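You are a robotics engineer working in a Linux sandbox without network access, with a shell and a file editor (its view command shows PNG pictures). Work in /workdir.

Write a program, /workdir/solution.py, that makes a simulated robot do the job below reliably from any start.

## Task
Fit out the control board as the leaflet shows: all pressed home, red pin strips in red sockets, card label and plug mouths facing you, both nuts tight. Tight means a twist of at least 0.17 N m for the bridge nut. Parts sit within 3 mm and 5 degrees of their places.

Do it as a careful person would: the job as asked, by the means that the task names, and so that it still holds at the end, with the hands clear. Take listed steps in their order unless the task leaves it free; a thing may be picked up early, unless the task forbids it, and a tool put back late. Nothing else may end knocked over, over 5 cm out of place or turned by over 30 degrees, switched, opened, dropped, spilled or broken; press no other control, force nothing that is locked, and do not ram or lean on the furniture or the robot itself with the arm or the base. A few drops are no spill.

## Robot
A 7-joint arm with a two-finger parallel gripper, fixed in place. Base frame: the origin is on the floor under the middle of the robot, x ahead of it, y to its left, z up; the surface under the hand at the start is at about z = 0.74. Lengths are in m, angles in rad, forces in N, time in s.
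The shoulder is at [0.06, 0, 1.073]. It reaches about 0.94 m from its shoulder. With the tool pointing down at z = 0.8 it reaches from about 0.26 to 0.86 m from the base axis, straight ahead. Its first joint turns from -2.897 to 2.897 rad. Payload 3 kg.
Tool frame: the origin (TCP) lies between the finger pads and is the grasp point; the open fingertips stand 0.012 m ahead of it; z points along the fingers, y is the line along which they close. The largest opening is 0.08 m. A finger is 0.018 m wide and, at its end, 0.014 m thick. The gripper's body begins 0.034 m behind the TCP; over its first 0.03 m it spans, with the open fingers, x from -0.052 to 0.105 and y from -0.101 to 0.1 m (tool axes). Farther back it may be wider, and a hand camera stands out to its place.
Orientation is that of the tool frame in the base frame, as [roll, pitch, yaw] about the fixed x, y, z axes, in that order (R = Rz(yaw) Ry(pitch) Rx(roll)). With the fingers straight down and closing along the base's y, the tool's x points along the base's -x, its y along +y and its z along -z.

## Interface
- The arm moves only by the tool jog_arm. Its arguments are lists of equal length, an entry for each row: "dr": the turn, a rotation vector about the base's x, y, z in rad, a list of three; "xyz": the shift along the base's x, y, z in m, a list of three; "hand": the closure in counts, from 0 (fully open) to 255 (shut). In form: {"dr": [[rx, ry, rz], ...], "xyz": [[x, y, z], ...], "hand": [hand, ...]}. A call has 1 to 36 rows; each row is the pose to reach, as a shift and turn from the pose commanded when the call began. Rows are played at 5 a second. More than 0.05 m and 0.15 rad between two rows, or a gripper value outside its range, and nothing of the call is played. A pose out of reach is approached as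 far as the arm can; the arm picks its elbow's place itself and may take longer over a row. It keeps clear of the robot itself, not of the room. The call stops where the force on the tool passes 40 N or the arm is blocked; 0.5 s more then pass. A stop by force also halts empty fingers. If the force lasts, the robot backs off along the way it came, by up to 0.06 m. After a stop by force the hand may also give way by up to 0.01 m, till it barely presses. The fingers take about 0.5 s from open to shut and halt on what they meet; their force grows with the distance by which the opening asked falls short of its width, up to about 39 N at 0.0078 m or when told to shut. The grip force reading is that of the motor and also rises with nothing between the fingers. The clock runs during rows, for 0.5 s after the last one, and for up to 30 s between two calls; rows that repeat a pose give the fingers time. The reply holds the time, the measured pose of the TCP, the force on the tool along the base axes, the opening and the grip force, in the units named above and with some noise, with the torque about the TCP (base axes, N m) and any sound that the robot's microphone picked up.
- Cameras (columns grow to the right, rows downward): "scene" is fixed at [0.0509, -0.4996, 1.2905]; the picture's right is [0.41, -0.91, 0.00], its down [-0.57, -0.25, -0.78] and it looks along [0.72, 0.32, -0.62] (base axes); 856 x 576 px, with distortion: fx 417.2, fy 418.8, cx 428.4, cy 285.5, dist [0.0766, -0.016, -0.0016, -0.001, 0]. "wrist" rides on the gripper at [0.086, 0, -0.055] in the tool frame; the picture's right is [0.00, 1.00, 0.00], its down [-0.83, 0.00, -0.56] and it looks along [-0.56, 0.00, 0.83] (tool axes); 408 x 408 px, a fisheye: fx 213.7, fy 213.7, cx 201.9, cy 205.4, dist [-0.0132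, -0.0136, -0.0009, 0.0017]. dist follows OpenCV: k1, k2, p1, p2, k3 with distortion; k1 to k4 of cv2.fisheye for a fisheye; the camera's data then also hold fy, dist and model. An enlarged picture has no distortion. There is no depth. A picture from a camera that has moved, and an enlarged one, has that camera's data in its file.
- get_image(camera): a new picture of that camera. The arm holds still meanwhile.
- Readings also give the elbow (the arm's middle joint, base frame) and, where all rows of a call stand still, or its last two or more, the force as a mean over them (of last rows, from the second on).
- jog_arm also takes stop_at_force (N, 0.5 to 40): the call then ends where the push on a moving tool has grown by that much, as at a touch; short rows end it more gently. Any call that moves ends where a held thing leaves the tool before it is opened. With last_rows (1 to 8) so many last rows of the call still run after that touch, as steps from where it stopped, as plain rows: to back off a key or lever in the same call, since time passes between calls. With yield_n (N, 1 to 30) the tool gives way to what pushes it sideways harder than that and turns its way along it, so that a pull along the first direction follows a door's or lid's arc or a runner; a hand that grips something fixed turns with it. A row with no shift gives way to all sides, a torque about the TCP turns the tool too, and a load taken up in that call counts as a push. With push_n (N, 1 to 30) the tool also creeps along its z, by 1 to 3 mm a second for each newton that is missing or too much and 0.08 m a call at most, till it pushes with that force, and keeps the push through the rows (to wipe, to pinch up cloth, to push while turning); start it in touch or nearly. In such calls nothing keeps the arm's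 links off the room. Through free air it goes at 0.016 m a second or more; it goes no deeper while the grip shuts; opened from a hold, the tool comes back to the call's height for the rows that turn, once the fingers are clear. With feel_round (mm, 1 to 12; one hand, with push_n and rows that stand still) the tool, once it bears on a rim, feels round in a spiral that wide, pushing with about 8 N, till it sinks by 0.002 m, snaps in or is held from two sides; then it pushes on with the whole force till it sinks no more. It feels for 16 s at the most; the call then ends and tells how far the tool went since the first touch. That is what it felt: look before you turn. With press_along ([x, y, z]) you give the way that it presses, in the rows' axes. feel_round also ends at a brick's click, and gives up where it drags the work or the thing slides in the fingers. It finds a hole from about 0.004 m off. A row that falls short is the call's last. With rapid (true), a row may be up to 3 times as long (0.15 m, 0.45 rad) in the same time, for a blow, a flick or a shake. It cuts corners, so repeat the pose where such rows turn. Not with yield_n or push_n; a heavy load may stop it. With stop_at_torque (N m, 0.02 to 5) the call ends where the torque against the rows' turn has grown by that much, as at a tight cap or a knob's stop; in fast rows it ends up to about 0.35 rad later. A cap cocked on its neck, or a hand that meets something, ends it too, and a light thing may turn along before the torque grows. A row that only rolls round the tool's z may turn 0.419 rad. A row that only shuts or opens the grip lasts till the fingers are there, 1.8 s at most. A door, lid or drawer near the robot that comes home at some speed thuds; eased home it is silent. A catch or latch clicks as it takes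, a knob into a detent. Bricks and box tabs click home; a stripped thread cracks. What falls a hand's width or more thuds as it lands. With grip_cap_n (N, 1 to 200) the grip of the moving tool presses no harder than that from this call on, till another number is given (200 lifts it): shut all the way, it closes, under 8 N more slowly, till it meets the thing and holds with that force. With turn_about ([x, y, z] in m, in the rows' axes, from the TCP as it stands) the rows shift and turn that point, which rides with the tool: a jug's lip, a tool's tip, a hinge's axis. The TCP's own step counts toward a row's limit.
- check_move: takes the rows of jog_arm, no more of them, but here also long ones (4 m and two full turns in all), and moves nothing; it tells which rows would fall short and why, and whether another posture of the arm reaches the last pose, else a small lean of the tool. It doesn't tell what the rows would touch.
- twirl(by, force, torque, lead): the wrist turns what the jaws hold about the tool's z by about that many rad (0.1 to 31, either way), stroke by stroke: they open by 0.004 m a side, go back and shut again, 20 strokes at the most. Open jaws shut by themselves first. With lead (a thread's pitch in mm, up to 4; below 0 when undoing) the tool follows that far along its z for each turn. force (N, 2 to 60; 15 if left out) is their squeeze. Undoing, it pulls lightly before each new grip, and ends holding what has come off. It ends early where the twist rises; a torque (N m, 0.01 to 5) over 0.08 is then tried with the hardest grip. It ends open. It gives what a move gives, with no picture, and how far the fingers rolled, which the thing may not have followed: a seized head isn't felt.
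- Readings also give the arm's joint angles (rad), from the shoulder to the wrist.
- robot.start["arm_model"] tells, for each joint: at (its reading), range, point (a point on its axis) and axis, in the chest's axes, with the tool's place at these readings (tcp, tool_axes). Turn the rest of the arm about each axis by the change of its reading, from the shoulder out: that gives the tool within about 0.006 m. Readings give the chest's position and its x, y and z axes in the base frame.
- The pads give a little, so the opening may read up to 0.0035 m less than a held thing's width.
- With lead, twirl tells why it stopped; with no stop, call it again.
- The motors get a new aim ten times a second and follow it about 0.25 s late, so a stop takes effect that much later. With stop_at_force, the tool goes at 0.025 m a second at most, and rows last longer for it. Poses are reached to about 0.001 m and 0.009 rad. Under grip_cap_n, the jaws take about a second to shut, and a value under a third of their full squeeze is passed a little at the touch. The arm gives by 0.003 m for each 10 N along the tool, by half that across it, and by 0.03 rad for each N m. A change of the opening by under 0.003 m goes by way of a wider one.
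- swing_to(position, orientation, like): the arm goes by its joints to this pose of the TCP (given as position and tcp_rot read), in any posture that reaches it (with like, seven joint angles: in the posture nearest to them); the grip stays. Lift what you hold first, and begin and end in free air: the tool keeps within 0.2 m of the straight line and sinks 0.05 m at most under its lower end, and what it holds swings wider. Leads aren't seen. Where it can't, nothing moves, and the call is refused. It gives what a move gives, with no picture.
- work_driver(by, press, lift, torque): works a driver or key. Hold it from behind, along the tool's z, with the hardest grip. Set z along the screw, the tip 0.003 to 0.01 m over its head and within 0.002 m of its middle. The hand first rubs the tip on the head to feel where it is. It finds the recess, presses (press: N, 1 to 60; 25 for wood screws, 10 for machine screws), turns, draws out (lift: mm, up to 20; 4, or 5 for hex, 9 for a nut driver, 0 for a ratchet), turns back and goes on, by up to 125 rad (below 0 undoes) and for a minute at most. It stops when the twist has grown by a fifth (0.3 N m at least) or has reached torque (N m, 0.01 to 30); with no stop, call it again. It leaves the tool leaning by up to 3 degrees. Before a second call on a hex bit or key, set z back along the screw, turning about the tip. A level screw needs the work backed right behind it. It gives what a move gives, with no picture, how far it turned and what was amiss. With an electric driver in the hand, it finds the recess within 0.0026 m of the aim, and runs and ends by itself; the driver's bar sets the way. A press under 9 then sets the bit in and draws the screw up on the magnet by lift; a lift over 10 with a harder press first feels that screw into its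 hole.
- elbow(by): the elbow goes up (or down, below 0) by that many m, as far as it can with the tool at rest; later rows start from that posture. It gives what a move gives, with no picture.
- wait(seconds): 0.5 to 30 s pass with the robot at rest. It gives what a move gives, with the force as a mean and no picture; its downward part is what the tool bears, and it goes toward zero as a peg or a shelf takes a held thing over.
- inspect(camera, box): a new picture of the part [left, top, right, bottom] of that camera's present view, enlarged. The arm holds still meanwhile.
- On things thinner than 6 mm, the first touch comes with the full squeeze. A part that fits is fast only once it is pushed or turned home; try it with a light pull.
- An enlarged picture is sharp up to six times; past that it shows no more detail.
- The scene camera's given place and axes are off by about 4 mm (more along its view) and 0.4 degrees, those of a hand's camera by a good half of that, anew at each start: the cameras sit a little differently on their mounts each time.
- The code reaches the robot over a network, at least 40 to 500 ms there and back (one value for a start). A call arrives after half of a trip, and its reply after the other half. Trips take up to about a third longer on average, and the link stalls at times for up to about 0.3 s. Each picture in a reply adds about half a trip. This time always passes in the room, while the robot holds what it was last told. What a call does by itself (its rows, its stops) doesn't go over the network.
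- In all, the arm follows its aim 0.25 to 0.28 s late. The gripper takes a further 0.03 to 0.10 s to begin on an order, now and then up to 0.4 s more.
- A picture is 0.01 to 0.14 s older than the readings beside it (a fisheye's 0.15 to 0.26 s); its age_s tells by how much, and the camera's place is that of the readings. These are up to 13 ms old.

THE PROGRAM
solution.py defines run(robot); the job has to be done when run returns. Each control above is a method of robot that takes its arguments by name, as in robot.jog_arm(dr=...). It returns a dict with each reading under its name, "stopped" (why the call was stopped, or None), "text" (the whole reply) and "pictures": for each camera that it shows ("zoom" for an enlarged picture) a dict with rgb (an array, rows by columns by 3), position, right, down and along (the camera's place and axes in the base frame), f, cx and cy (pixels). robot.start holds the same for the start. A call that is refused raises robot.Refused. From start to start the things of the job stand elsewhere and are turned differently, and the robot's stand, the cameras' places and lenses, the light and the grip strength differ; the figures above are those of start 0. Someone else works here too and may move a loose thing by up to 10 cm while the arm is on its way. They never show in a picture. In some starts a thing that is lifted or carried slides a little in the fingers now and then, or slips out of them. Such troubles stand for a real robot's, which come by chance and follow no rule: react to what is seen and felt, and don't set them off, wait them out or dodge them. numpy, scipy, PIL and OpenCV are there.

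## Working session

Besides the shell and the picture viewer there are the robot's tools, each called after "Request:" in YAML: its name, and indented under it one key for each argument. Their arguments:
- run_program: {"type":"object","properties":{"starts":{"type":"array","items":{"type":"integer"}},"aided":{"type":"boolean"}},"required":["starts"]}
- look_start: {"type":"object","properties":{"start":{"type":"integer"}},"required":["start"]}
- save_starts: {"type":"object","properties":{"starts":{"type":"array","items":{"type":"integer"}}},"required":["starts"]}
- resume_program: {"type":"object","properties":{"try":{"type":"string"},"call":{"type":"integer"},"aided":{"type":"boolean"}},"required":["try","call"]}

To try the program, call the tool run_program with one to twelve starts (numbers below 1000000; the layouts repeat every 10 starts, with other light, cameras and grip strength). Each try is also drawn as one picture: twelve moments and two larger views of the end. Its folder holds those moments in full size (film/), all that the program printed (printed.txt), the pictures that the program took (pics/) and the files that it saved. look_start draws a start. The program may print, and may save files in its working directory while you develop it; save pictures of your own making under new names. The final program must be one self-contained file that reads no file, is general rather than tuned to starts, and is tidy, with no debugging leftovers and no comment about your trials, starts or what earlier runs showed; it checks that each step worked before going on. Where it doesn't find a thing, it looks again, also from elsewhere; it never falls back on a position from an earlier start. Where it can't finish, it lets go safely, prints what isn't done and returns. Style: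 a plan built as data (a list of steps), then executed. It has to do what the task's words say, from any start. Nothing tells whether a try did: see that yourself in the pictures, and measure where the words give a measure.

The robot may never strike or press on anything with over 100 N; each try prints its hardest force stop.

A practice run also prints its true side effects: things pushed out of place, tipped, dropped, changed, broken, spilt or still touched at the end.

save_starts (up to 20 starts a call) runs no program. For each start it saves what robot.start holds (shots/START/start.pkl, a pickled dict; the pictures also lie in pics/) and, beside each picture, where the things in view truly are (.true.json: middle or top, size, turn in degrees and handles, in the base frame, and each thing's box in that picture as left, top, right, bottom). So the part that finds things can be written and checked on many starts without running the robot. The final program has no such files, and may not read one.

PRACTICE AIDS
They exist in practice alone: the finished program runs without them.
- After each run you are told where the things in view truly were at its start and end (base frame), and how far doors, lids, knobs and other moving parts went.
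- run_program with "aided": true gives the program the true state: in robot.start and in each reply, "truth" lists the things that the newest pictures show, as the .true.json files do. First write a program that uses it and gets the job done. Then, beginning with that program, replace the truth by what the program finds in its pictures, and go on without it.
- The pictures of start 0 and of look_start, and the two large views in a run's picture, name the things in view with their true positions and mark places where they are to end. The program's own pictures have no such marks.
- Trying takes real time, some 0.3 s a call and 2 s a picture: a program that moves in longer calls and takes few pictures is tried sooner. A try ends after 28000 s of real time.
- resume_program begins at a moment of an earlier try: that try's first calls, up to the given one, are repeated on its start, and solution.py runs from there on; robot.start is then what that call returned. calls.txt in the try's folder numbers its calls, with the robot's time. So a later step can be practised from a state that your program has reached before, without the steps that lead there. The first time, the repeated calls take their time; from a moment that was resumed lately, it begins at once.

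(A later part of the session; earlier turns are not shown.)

```bash
cd /workdir; for a in "102 1892 1901" "102 1970 1978" "102 2055 2063" "102 2138 2150" "106 1860 1872" "106 2005 2020" "109 2060 2085" "109 2158 2167" "109 1560 1600" "109 1828 1839"; do set -- $a; echo "== $1"; python /tmp/calls.py 035_start$1 $2 $3 | cut -c1-170; done; python /tmp/calls.py 035_start107 1202 1215 | cut -c1-150
```

```text
== 102
1000 1893.2 jog_a n4 d[0. 0. 0.] r0 h83 -> [503.8 152.8 44.4] [-180 0 -96] F[-0.25, -0.12, 0.01] o54.1 g0 
1001 1896.7 jog_a n14 d[ -0.2 0. -29.4] r0 h83 stop_a=4 -> [503.7 151.7 15.8] [-180 0 -96] F[0.15, -0.19, 0.05] o54.1 g0 
1002 1898.6 jog_a n3 d[0. 0. 0.] r0 h255 grip_c=200 -> [503.7 151.7 15.7] [180 0 -96] F[-0.04, 0.14, -0.14] o43.5 g36 
1003 1900.0 jog_a n3 d[0. 0. 0.] r0 h83 grip_c=200 -> [503.6 151.7 15.7] [180 0 -96] F[-0.05, -0.02, 0.15] o54.4 g0 
== 102
1061 1971.0 jog_a n4 d[0. 0. 0.] r0 h83 -> [503.2 154. 46.3] [180 0 -96] F[-0.14, -0.03, -0.45] o53.9 g0 
1062 1974.7 jog_a n15 d[ 0. -0.3 -30.1] r0 h83 stop_a=4 -> [503.7 152.3 15.2] [180 0 -96] F[0.17, -0.03, -0.05] o53.9 g0 
1063 1976.1 jog_a n3 d[0. 0. 0.] r0 h255 grip_c=200 -> [503.7 152.2 15.2] [180 0 -96] F[-0.11, 0.22, -0.16] o43.0 g36 
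1064 1977.5 jog_a n3 d[0. 0. 0.] r0 h83 grip_c=200 -> [503.7 152.2 15.2] [180 0 -96] F[0.03, 0.01, 0.15] o54.6 g0 
== 102
1124 2055.2 jog_a n4 d[0. 0. 0.] r0 h82 -> [504.6 152.8 46.6] [180 0 -96] F[0.16, -0.09, 0.22] o53.8 g0 
1125 2058.9 jog_a n15 d[ -0.2 -0. -30.1] r0 h82 stop_a=4 -> [504.3 152.1 15.3] [180 0 -96] F[-0.05, -0.06, -0.14] o53.8 g0 
1126 2061.1 jog_a n3 d[0. 0. 0.] r0 h255 grip_c=200 -> [504.3 152.1 15.2] [180 0 -96] F[-0.17, -0.02, 0.15] o43.3 g36 
1127 2062.3 jog_a n3 d[0. 0. 0.] r0 h82 grip_c=200 -> [504.1 152.9 15.2] [180 0 -96] F[0.16, -0.21, -0.14] o54.4 g0 
== 102
1186 2139.4 jog_a n15 d[ -0.5 0.2 -30.1] r0 h83 stop_a=4 -> [504.5 152.3 16.2] [180 0 -96] F[0.08, -0.07, -0.17] o53.6 g0 
1187 2140.8 jog_a n3 d[0. 0. 0.] r0 h255 grip_c=200 -> [504.7 152.4 16.5] [180 0 -96] F[-0.18, 0.05, 0.4] o39.8 g36 
1188 2143.2 jog_a n9 d[ 0. 0. 12.] r0 h255 -> [504.8 152.9 27.5] [180 0 -96] F[-0.36, -0.05, -0.76] o39.8 g36 
1189 2146.1 jog_a n11 d[-0.1 -0.1 18.1] r0 h255 -> [503.5 152.5 46. ] [180 0 -96] F[0.36, 0.11, -0.53] o39.8 g36 
== 106
877 1861.8 jog_a n17 d[ 19.4 185.9 43.2] r89 h103 -> [502.2 245.7 170. ] [-159 0 -89] F[-0.5, -0.2, -0.2] o47.0 g0 
878 1864.2 jog_a n8 d[ 0.  0. -113.7] r0 h103 -> [501.5 244.3 57.6] [-159 0 -89] F[-0.08, -0.16, 0.21] o47.0 g0 
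880 1866.3 jog_a n4 d[0. 0. 0.] r0 h103 -> [501.5 244.2 57.7] [-159 0 -89] F[-0.05, 0.13, 0.05] o47.0 g0 
881 1869.5 jog_a n15 d[ 0.2 0.3 -30.3] r0 h103 stop_a=4 -> [502.6 246.7 33.7] [-159 0 -89] F[0.1, 0.2, 0.1] o47.0 g0 stopped in row 12: the force on the tool changed by a
882 1871.0 jog_a n3 d[0. 0. 0.] r0 h103 -> [502.6 246.9 33.8] [-159 0 -89] F[-0.15, 0.14, 0.1] o47.0 g0 
== 106
961 2006.8 jog_a n13 d[ 81.7 -168.8 48.7] r60 h83 -> [404.9 285.5 170.6] [180 0 120] F[0.0, 0.3, -0.4] o54.4 g0 
962 2009.4 jog_a n9 d[ 0.  0. -123.8] r0 h83 -> [405.9 284.4 47. ] [180 0 120] F[-0.06, 0.28, -0.08] o54.4 g0 
964 2011.6 jog_a n4 d[0. 0. 0.] r0 h83 -> [405.8 284.4 47.1] [180 0 120] F[0.01, 0.05, 0.0] o54.4 g0 
965 2015.4 jog_a n15 d[ 0.1 0.2 -30.2] r0 h83 stop_a=4 -> [406.7 284.8 16.1] [180 0 120] F[0.29, -0.02, -0.05] o54.4 g0 
966 2016.4 jog_a n3 d[0. 0. 0.] r0 h255 grip_c=200 -> [406.6 284.5 17. ] [180 0 120] F[-1.41, -0.04, 6.67] o39.4 g44 stopped in row 1: the force on the tool passed its li
967 2018.0 jog_a n3 d[0. 0. 0.] r0 h255 -> [406.8 284.8 16.8] [-180 0 120] F[-0.07, -0.08, 2.78] o39.4 g44 
== 109
1090 2061.9 jog_a n8 d[ -0.4 0. -116.9] r0 h83 -> [461.8 357.5 54.8] [180 0 -99] F[-0.14, 0.03, -0.36] o53.4 g0 
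1092 2063.6 jog_a n4 d[0. 0. 0.] r0 h83 -> [461.8 357.5 54.9] [180 0 -99] F[-0.15, -0.02, -0.01] o53.4 g0 
1093 2067.2 jog_a n15 d[ -0.2 0.2 -30.2] r0 h83 stop_a=4 -> [461.5 358.2 24.9] [180 0 -99] F[0.17, -0.18, 0.0] o53.4 g0 
1094 2068.7 jog_a n3 d[0. 0. 0.] r0 h255 grip_c=200 -> [461.1 358.6 24.9] [-180 0 -99] F[-0.12, 0.33, 0.08] o39.3 g22 
1095 2071.1 jog_a n9 d[ 0. 0. 12.] r0 h255 -> [460.4 358. 36.2] [-180 0 -99] F[-0.07, -0.28, -0.24] o39.3 g22 
1096 2074.0 jog_a n11 d[ 0.3 -0. 18.1] r0 h255 -> [461.4 357.5 54.9] [-180 0 -99] F[-0.06, -0.05, -0.43] o39.1 g21 
1097 2077.8 jog_a n15 d[ -52.8 -374. 115.3] r60 h255 -> [407.8 -17.5 169.4] [-180 0 -159] F[0.8, 0.2, 0.3] o39.1 g22 
1098 2080.0 jog_a n8 d[ 0.  0. -114.7] r0 h255 -> [408.6 -16.8 55.2] [-180 0 -159] F[0.26, -0.11, -0.97] o39.1 g22 
1099 2081.7 jog_a n14 d[ 0. 0.2 -28.5] r0 h255 stop_a=4 -> [408.2 -16.1 46.3] [-180 0 -159] F[-0.2, 0.8, 0.0] o0.0 g16 stopped in row 6: the held thing left the tool; the
1100 2082.9 jog_a n3 d[0. 0. 0.] r0 h255 -> [408.2 -16.1 46.3] [-180 0 -159] F[-0.08, -0.26, 0.02] o0.0 g16 
1101 2084.4 jog_a n3 d[0. 0. 0.] r0 h109 -> [408.2 -16.1 46.3] [-180 0 -159] F[0.24, -0.1, -0.19] o45.7 g0 
== 109
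1162 2159.0 jog_a n4 d[0. 0. 0.] r0 h83 -> [476.8 3.6 47.6] [-180 0 -156] F[0.0, 0.0, -0.04] o53.6 g0 
1163 2162.7 jog_a n15 d[ -0. 0.2 -30.3] r0 h83 stop_a=4 -> [475.7 4.5 15.8] [ 180 0 -156] F[-0.12, -0.01, -0.24] o53.6 g0 
1164 2164.5 jog_a n3 d[0. 0. 0.] r0 h255 grip_c=200 -> [475.6 4.6 15.7] [ 180 0 -156] F[-0.16, -0.08, -0.06] o43.2 g22 
1165 2165.9 jog_a n3 d[0. 0. 0.] r0 h83 grip_c=200 -> [475.6 4.6 15.7] [ 180 0 -156] F[-0.1, 0.04, -0.01] o53.4 g0 
== 109
827 1560.6 jog_a n11 d[ 0.2 -0. 18.2] r0 h255 -> [ 582.3 -265.3 58.2] [-180 0 90] F[-0.04, 0.17, -0.08] o1.6 g22 
828 1563.5 jog_a n11 d[ 77.1 226.6 110.8] r0 h255 -> [658.5 -38.6 170.2] [-180 0 90] F[-0.4, -0.6, 0.5] o1.6 g22 
829 1565.7 jog_a n8 d[ 0. 0. -109.] r0 h255 -> [659.4 -39.4 59.1] [-180 0 90] F[0.25, 0.02, -0.46] o1.6 g22 
831 1568.0 jog_a n7 d[ -0.9 -0.3 -10. ] r0 h255 stop_a=4 -> [658.5 -40.5 50.4] [-180 0 90] F[0.42, -0.03, -0.1] o1.6 g22 
832 1569.9 jog_a n6 d[0. 0. 0.] r0 h255 push_n=6 yield_=1 -> [658.7 -39.8 42.3] [-180 0 90] F[-0.07, 0.74, 1.65] o1.6 g22 
833 1573.3 jog_a n14 d[0. 0. 0.] r0 h255 push_n=18 yield_=1 -> [658.7 -39.9 36.5] [180 0 90] F[-1.15, 0.8, 15.09] o1.6 g22 snap 
834 1575.6 jog_a n8 d[0. 0. 0.] r0 h255 push_n=2 yield_=1 -> [658.7 -40. 36.5] [-180 0 90] F[2.14, -0.39, 4.02] o1.6 g22 
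835 1576.4 jog_a n3 d[0. 0. 0.] r0 h229 grip_c=200 -> [657.9 -39.4 36.2] [-180 0 90] F[-1.19, -0.36, 4.46] o7.6 g0 stopped in row 1: the force on the tool passed its limi
836 1577.6 jog_a n3 d[0. 0. 0.] r0 h229 -> [658.1 -39.5 36.4] [-180 0 90] F[0.16, 0.05, -0.24] o7.6 g0 
837 1580.0 jog_a n9 d[0. 0. 9.] r0 h229 stop_a=2.5 -> [658.1 -39.6 45. ] [-180 0 90] F[0.23, 0.38, 0.03] o7.6 g0 
838 1581.9 jog_a n6 d[ 0. 0. 12.] r0 h229 -> [658.1 -40.2 56.2] [-180 0 90] F[0.17, -0.16, -0.04] o7.6 g0 
839 1584.7 jog_a n11 d[ -75.7 -226.8 113.3] r0 h229 -> [ 582.7 -266. 172.2] [-180 0 90] F[0.6, 0.0, 0.0] o7.6 g0 
840 1587.2 jog_a n9 d[ 0.  0. -123.2] r0 h229 -> [ 583.8 -266.6 46.8] [-180 0 90] F[0.02, -0.08, -0.24] o7.6 g0 
841 1589.0 jog_a n6 d[ 0. 0. 12.] r0 h229 -> [ 583.4 -266.1 60.9] [-180 0 90] F[-0.18, 0.03, 0.02] o7.6 g0 
842 1593.3 jog_a n18 d[-132.9 266.5 110.6] r90 h229 -> [4.485e+02 2.000e-01 1.712e+02] [-180 0 -180] F[-0.6, 0.1, -0.1] o7.6 g0 
843 1595.5 jog_a n8 d[ 0.  0. -114.9] r0 h229 -> [448.7 1.1 55.6] [180 0 180] F[0.07, 0.12, -0.29] o7.6 g0 
844 1597.3 jog_a n6 d[ 0. 0. 12.] r0 h229 -> [4.493e+02 2.000e-01 6.760e+01] [180 0 180] F[-0.31, 0.27, 0.16] o7.6 g0 
== 109
961 1829.8 jog_a n8 d[ 0.  0. -116.3] r0 h158 -> [450.5 -8.9 52.4] [180 0 0] F[0.44, -0.23, -0.79] o30.5 g0 
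963 1831.5 jog_a n4 d[0. 0. 0.] r0 h158 -> [450.5 -8.8 52.4] [180 0 0] F[-0.13, 0.03, 0.08] o30.5 g0 
964 1834.9 jog_a n14 d[ 0. 0.6 -29.6] r0 h158 stop_a=4 -> [449.9 -6.4 22.1] [180 0 0] F[0.15, -0.29, -0.24] o30.5 g0 
965 1836.4 jog_a n3 d[0. 0. 0.] r0 h255 grip_c=200 -> [449.9 -6.4 22.1] [180 0 0] F[-0.14, -0.01, 0.3] o16.3 g22 
966 1837.8 jog_a n3 d[0. 0. 0.] r0 h158 grip_c=200 -> [449.9 -6.4 22.2] [180 0 0] F[-0.02, 0.02, -0.12] o30.5 g0 
704 1202.2 jog_a n2 d[ 0.8 -0.1 -2.1] r0 h0 -> [430.7 -70.5 360.7] [-180 0 -180] F[-0.6, -0.8, 0.6] o5.4 g0 
710 1206.3 jog_a n14 d[-3.000e-01 4.142e+02 -2.000e-01] r0 h0 -> [430.8 344.9 361.7] [-180 0 180] F[-0.5, -0.5, -0.5] o79.9 g0 
711 1208.2 swing -> [429.7 344. 359.9] [180 0 180] F[0.1, 0.0, -0.3] o79.9 g0 
712 1209.3 jog_a n3 d[0.3 0. 2.3] r0 h0 -> [430.5 344.7 362. ] [-180 0 180] F[-0.13, 0.21, 0.02] o79.9 g0 
713 1210.3 jog_a n2 d[-0.5 -0.7 -1.8] r0 h0 -> [430.2 343.1 360.9] [ 180 0 -180] F[-0.3, 0.1, -0.7] o79.9 g0 
719 1213.2 jog_a n9 d[219.9 0.5 -0.4] r0 h0 -> [652.6 341.5 360.7] [-180 0 -180] F[-0.2, -0.6, 0.8] o79.9 g0 
720 1214.2 jog_a n2 d[0. 0. 0.] r0 h0 -> [652.2 341.6 360.2] [-180 0 180] F[0.05, -0.08, -0.16] o79.9 g0 
```

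```bash
cd /workdir; wc -l src/*; ls /tmp/*.py | head -80
```

```text
   272 src/10_geometry.py
   182 src/20_models.py
   423 src/30_view.py
   178 src/40_survey.py
   192 src/45_world.py
   265 src/50_arm.py
   276 src/55_look.py
   368 src/60_plan.py
   288 src/70_hands.py
   162 src/90_job.py
  2606 total
/tmp/b1.py
/tmp/c1.py
/tmp/calls.py
/tmp/col.py
/tmp/cv.py
/tmp/d1.py
/tmp/d2.py
/tmp/d3.py
/tmp/d4.py
/tmp/e1.py
/tmp/e2.py
/tmp/e3.py
/tmp/ed1.py
/tmp/ed2.py
/tmp/ed3.py
/tmp/ed4.py
/tmp/ed5.py
/tmp/ed6.py
/tmp/f1.py
/tmp/f2.py
/tmp/f3.py
/tmp/far.py
/tmp/ft.py
/tmp/ft2.py
/tmp/g1.py
/tmp/g2.py
/tmp/g3.py
/tmp/g4.py
/tmp/h.py
/tmp/h1.py
/tmp/h2.py
/tmp/h3.py
/tmp/h4.py
/tmp/h5.py
/tmp/lf.py
/tmp/m.py
/tmp/mos.py
/tmp/nw.py
/tmp/p1.py
/tmp/plot.py
/tmp/q.py
/tmp/q2.py
/tmp/sr.py
/tmp/stuck.py
/tmp/sub.py
/tmp/t.py
/tmp/t1.py
/tmp/t2.py
/tmp/t3.py
/tmp/t4.py
/tmp/t5.py
/tmp/t6.py
/tmp/tw.py
/tmp/undef.py
/tmp/v.py
/tmp/v1.py
/tmp/v2.py
/tmp/v3.py
/tmp/v4.py
/tmp/v5.py
/tmp/v6.py
/tmp/v7.py
/tmp/w1.py
/tmp/w2.py
```

```bash
cd /workdir; cat src/50_arm.py
```

```text
# ---------------------------------------------------------------- the arm's reach and bulk

WIDEST = 0.08
FINGER_POINTS = np.vstack([shell(PAD, 2.5 * MM)] + [shell(solid, 4 * MM) for solid in FINGER[1:]])
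BODY_POINTS = np.vstack([shell(solid, 8 * MM) for solid in HAND] + [shell(WRIST, 16 * MM)])
BALL = sphere(60)


def downward(yaw, pitch=0):
    """The tool pointing down with its camera looking toward yaw; pitch leans the hand that way and lifts the camera."""
    return turn("z", yaw) @ turn("y", pitch) @ np.diag([-1.0, 1, -1])


def yaw_of(T):
    return heading(T[:3, 1]) - 90


def finger_points(least, most=0):
    """Points on the fingers as they move between two openings."""
    openings = np.linspace(least, most, int((most - least) / 0.028) + 2) if most > least else [least]
    return np.vstack([(FINGER_POINTS + [0, opening / 2, 0]) * [1, side, 1] for opening in openings for side in SIDES])


def hand_gap(T, heights, fingers):
    """How far the hand could sink before it touches something."""
    return min(heights.gap(apply(T, fingers), heights.near), heights.gap(apply(T, BODY_POINTS), heights.wide))


class Chain:
    """The arm's joints."""

    def __init__(self, start):
        model, chest = start["arm_model"], pose(np.array(start["chest axes"]).T, start["chest position"])
        self.zero, (self.lo, self.hi) = np.array(model["at"]), np.array(model["range"]).T + [[0.1], [-0.1]]
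        self.lo[3] = 0.65   # keeps the elbow from locking
        self.points, self.axes = apply(chest, model["point"]), unit(np.array(model["axis"]) @ chest[:3, :3].T)
        self.tool = chest @ pose(Rotation.from_matrix(np.array(model["tool_axes"]).T).as_matrix(), model["tcp"])
        self.wrist = apply(inverse(self.tool), self.points[5])
        self.stretch = norm(self.forward(np.r_[self.zero[:3], self.lo[3:]])[1][5] - self.points[1])

    def spare(self, goal):
        """How much of the arm's stretch a pose leaves unused."""
        shoulder = apply(inverse(goal), self.points[1])
        return self.stretch - np.hypot(norm(shoulder[:2]) - norm(self.wrist[:2]), shoulder[2] - self.wrist[2])

    def forward(self, q):
        """The tool's pose, and each joint's point and axis."""
        R, shift, (points, axes) = np.eye(3), np.zeros(3), np.empty((2, 7, 3))
        for k in range(7):
            points[k], axes[k] = R @ self.points[k] + shift, R @ self.axes[k]
            R = R @ rotmat(self.axes[k] * (q[k] - self.zero[k]))
            shift = points[k] - R @ self.points[k]
        return pose(R, shift) @ self.tool, points, axes

    def solve(self, goal, q):
        """Joint angles near q for a pose, with the elbow as upright as may be, and the error that is left."""
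        weight = np.array([1, 1, 1, 0.25, 0.25, 0.25])
        for k in range(40):
            T, points, axes = self.forward(q)
            error = np.r_[goal[:3, 3] - T[:3, 3], rotvec(goal[:3, :3] @ T[:3, :3].T)] * weight
            J = np.c_[np.cross(axes, T[:3, 3] - points), axes].T * weight[:, None]
            pull, free = -q * [0, 0, 0.7, 0, 0.05, 0, 0] * (k < 20), np.ones(7)
            for _ in range(3):
                part = J * free
                step = pull * free + part.T @ np.linalg.solve(part @ part.T + 1e-4 * np.eye(6), error - part @ pull)
                stuck = ((q <= self.lo) & (step < 0)) | ((q >= self.hi) & (step > 0))
                if not stuck.any():
                    break
                free[stuck] = 0
            q = np.clip(q + step * min(1, 0.4 / (np.abs(step).max() + 1e-9)), self.lo, self.hi)
            if np.abs(step).max() < 2e-3:
                break
        return q, norm(error)

    def posture(self, goal, margin=0.0):
        """Easy joint angles for a pose, or None; the margin keeps the wrist's roll and the elbow's swivel off their limits."""
        azimuth = np.radians(heading(goal[:3, 3] - self.points[0]))
        middle = (self.lo[6] + self.hi[6]) / 2
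        roll = middle + wrapped(azimuth - np.radians(yaw_of(goal)) - middle, 2 * np.pi)
        side = np.sign(middle - roll)
        wrists = [(0, 0.8, roll)] + [(1.2 * side, 0.8, 2 * middle - roll - 0.6 * side)] * bool(abs(roll - middle) > 2.2)
        solved = (self.solve(goal, np.clip([azimuth, 0.4, 0, 2, *wrist], self.lo, self.hi)) for wrist in wrists)
        easy = [q for q, error in solved
                if error < MM and abs(q[2]) < 0.65 - margin and self.lo[6] + margin <= q[6] <= self.hi[6] - margin]
        return max(easy, key=lambda q: q[5] > 0, default=None)

    def bulk(self, q):
        """Points on the forearm and the wrist."""
        _, points, axes = self.forward(q)
        middles = [*np.linspace(points[3], points[4], 6), *(points[5] + 0.065 * side * axes[5] for side in SIDES)]
        return (np.array(middles)[:, None] + 0.06 * BALL).reshape(-1, 3)

    def reaches(self, goal, heights):
        q = self.posture(goal, margin=0.14)
        return q is not None and heights.gap(self.bulk(q), heights.wide) > 0


# ---------------------------------------------------------------- driving the arm

ROW_SHIFT, ROW_TURN, SWING_HEIGHT = 0.04, 7, 0.16
SOFT_SQUEEZE, FULL_SQUEEZE = 6, 200     # N


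def straight(A, B, step=ROW_SHIFT):
    count = int(max(norm(B[:3, 3] - A[:3, 3]) / step, degrees_apart(A, B) / ROW_TURN)) + 1
    return [blend(A, B, k / count) for k in range(1, count + 1)]


class Arm:
    """Drives the arm. The tool lands a little beside its aim, anew each time, so the aim is kept track of apart."""

    def __init__(self, robot, world):
        self.robot, self.world, self.reading = robot, world, robot.start
        self.chain, self.camera = Chain(robot.start), Camera(robot.start["pictures"]["wrist"], self.T)
        self.aim, self.landings = self.T, 0     # the commanded pose, and the number of readings that it rests on
        self.asked = self.opening               # the opening that the hand is told to keep
        self.load = None                        # the thing in the hand, with its pose in the tool's frame
        self.sounds = ""

    @property
    def T(self):
        return pose(Rotation.from_euler("xyz", self.reading["tcp_rot"]).as_matrix(), self.reading["position"])

    @property
    def q(self):
        return np.array(self.reading["joint angles"])

    @property
    def opening(self):
        return self.reading["opening"]

    @property
    def force(self):
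        return np.array(self.reading.get("mean force", self.reading["ft_force"]))

    def heed(self, reply, aim=None):
        """Take in the reply to a move, with the aim that it left if that is known; says why it was stopped, if it was."""
        self.reading, self.sounds = reply, self.sounds + str(reply.get("heard", ""))
        self.aim, self.landings = (self.T, 0) if aim is None or reply["stopped"] else (aim, self.landings)
        return reply["stopped"]

    def jog(self, rows, **options):
        """Play poses as rows, in as many calls as that takes; says why it was stopped, if it was."""
        plain, start = "push_n" not in options, self.aim
        calm = len(rows) > 1 and np.allclose(rows[-1], rows[-2])
        while rows:
            aim = self.aim
            count = next((k for k, row in enumerate(rows) if k == 36 or degrees_apart(row, aim) > 140), len(rows))
            if degrees_apart(rows[0], aim) > 8.5 or norm(rows[0][:3, 3] - aim[:3, 3]) > 0.049:
                return "the arm fell short"
            try:
                reply = self.robot.jog_arm(
                    xyz=[(row[:3, 3] - aim[:3, 3]).tolist() for row in rows[:count]],
                    dr=[rotvec(row[:3, :3] @ aim[:3, :3].T).tolist() for row in rows[:count]],
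                    hand=[int(round(255 * np.clip(1 - self.asked / WIDEST, 0, 1)))] * count, **options)
            except self.robot.Refused as refusal:
                return f"refused: {refusal}"
            if stopped := self.heed(reply, rows[count - 1] if plain else None):
                return stopped
            if norm((self.T - self.aim)[:3, 3]) > 6 * MM + 0.4 * MM * norm(self.force) or degrees_apart(self.T, self.aim) > 3:
                self.heed(dict(reply, heard=""))
                return "the arm fell short"
            rows = rows[count:]
        if plain and calm and norm((self.aim - start)[:3, 3]) > MM and norm(self.force) < 2:
            self.landings += 1
            self.aim = blend(self.aim, self.T, max(1 / self.landings, 0.25))
        return None

    def play(self, rows, **options):
        if stopped := self.jog(rows, **options):
            raise Trouble(stopped)

    def rest(self, rows, **options):
        self.play([self.aim] * rows, **options)

    def plumb(self, goal, step=2.5 * MM):
        """Rows straight up or down to a pose."""
        height = self.aim[2, 3] - goal[2, 3]
        return [shifted(goal, z * UP) for z in np.linspace(height, 0, int(abs(height) / step) + 2)[1:]] + [goal] * 2

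    def rise(self, height):
        self.play(self.plumb(shifted(self.aim, height * UP), 4 * MM))

    def open_to(self, opening, squeeze=FULL_SQUEEZE):
        self.asked = opening
        self.rest(3 if squeeze == FULL_SQUEEZE else 15, grip_cap_n=squeeze)

    def stand_off(self, ground, most=np.inf):
        """Aim anew till the tool rests above the height at which the fingers touch, as they jolt if they scrape."""
        for attempt in range(8):
            low = self.T[2, 3] < ground + 0.3 * MM
            if not low and self.T[2, 3] < most + attempt * 0.25 * MM:
                return
            self.rise(0.9 * MM if low else -0.9 * MM)

    def push(self, force, rows, **options):
        """Bear straight down with a force."""
        self.rest(rows, push_n=force, press_along=[0, 0, -1], **options)

    def swing(self, goal, q):
        angles = Rotation.from_matrix(goal[:3, :3]).as_euler("xyz")
        try:
            reply = self.robot.swing_to(position=goal[:3, 3].tolist(), orientation=angles.tolist(), like=q.tolist())
        except self.robot.Refused:
            return
        if stopped := self.heed(reply):
            raise Trouble(stopped)
        self.play(straight(self.aim, shifted(goal, 2 * MM * UP)) + [shifted(goal, 2 * MM * UP)] * 2)

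    def outline(self):
        """Points on the hand and on what it holds."""
        points = [finger_points(self.opening, self.asked)[::5], BODY_POINTS]
        if self.load:
            points.append(apply(self.load.T, self.load.kind.shape.cloud[::3]))
        return np.vstack(points)

    def ways(self, goal):
        """Ways to a pose, the lowest first: rows up and across, the joint angles there, and rows in and down."""
        start, base, level = self.aim, self.chain.points[0], self.world.level
        short = norm((goal - start)[:2, 3]) < 0.2 and degrees_apart(start, goal) < 20 and abs(self.q[2]) < 0.4
        for height, radius in itertools.product((0.05, 0.09, 0.13)[:3 * short] + (0.17, 0.22, 0.29, 0.36), (1, 0.6, 0.45)):
            z = max(level + height, min(start[2, 3], goal[2, 3]))
            ups = [shifted(T, max(z - T[2, 3], 0) * UP) for T in (start, goal)]
            outs = [(T[:3, 3] - base) * [1, 1, 0] for T in ups]
            a, b = [shifted(T, -unit(out) * max(norm(out) - radius, 0)) for T, out in zip(ups, outs)]
            if not short and self.world.heights().gap(apply(b, BODY_POINTS), self.world.heights().far) < 0.09:
                continue
            qa, qb = self.chain.solve(a, self.q)[0], self.chain.posture(b)
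            if qb is None:
                continue
            turns = [self.chain.forward(qa + share * (qb - qa))[0] for share in np.linspace(0, 1, 9)]
            count = int(max(norm((b - a)[:3, 3]) / ROW_SHIFT, 8 * max(map(degrees_apart, turns, turns[1:])) / ROW_TURN)) + 1
            across = [pose(self.chain.forward(qa + k / count * (qb - qa))[0][:3, :3], a[:3, 3] + k / count * (b - a)[:3, 3])
                      for k in range(1, count)]
            out = straight(start, ups[0]) + [ups[0]] + straight(ups[0], a) + across + [b]
            yield out, qb, straight(b, ups[1]) + [ups[1]] + straight(ups[1], goal, ROW_SHIFT / 2), out[len(straight(start, ups[0])):] + straight(b, ups[1])

    def travel(self, goal):
        """Go to a pose by the lowest way that keeps well clear of everything."""
        heights, points = self.world.heights(), self.outline()
        way = next((way for grown in (heights.far, heights.wide) for way in self.ways(goal)
                    if all(heights.gap(apply(T, points), grown) > 5 * MM for T in way[3])), None)
        if way is None:
            raise Trouble("no clear way for the arm")
        out, q, down, _ = way
        stopped = self.jog(out)
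        if stopped and "short" not in stopped:
            raise Trouble(stopped)
        if np.abs(self.q - q).max() > 0.35 and out[-1][2, 3] > self.world.level + SWING_HEIGHT:
            sweep = [self.chain.forward(self.q + share * (q - self.q))[0] for share in np.linspace(0, 1, 12)]
            if all(heights.gap(apply(T, points), heights.far) > 0.035 for T in sweep):
                self.swing(out[-1], q)
        if norm((self.T - out[-1])[:3, 3]) > 0.015 or degrees_apart(self.T, out[-1]) > 3:
            raise Trouble("the arm fell short")
        self.play([row for row in down if norm((row - out[-1])[:3, 3]) > MM] + [goal] * 2)

    def wide_view(self):
        picture = self.robot.get_image(camera="wrist")["pictures"]["wrist"]
        return View(self.camera.undistorted(picture), self.camera, self.opening)

    def close_view(self, point, radius=32 * MM):
        reply = self.robot.inspect(camera="wrist", box=self.camera.box(self.T, point, radius))
        return View(reply["pictures"]["zoom"], self.camera, self.opening)
```

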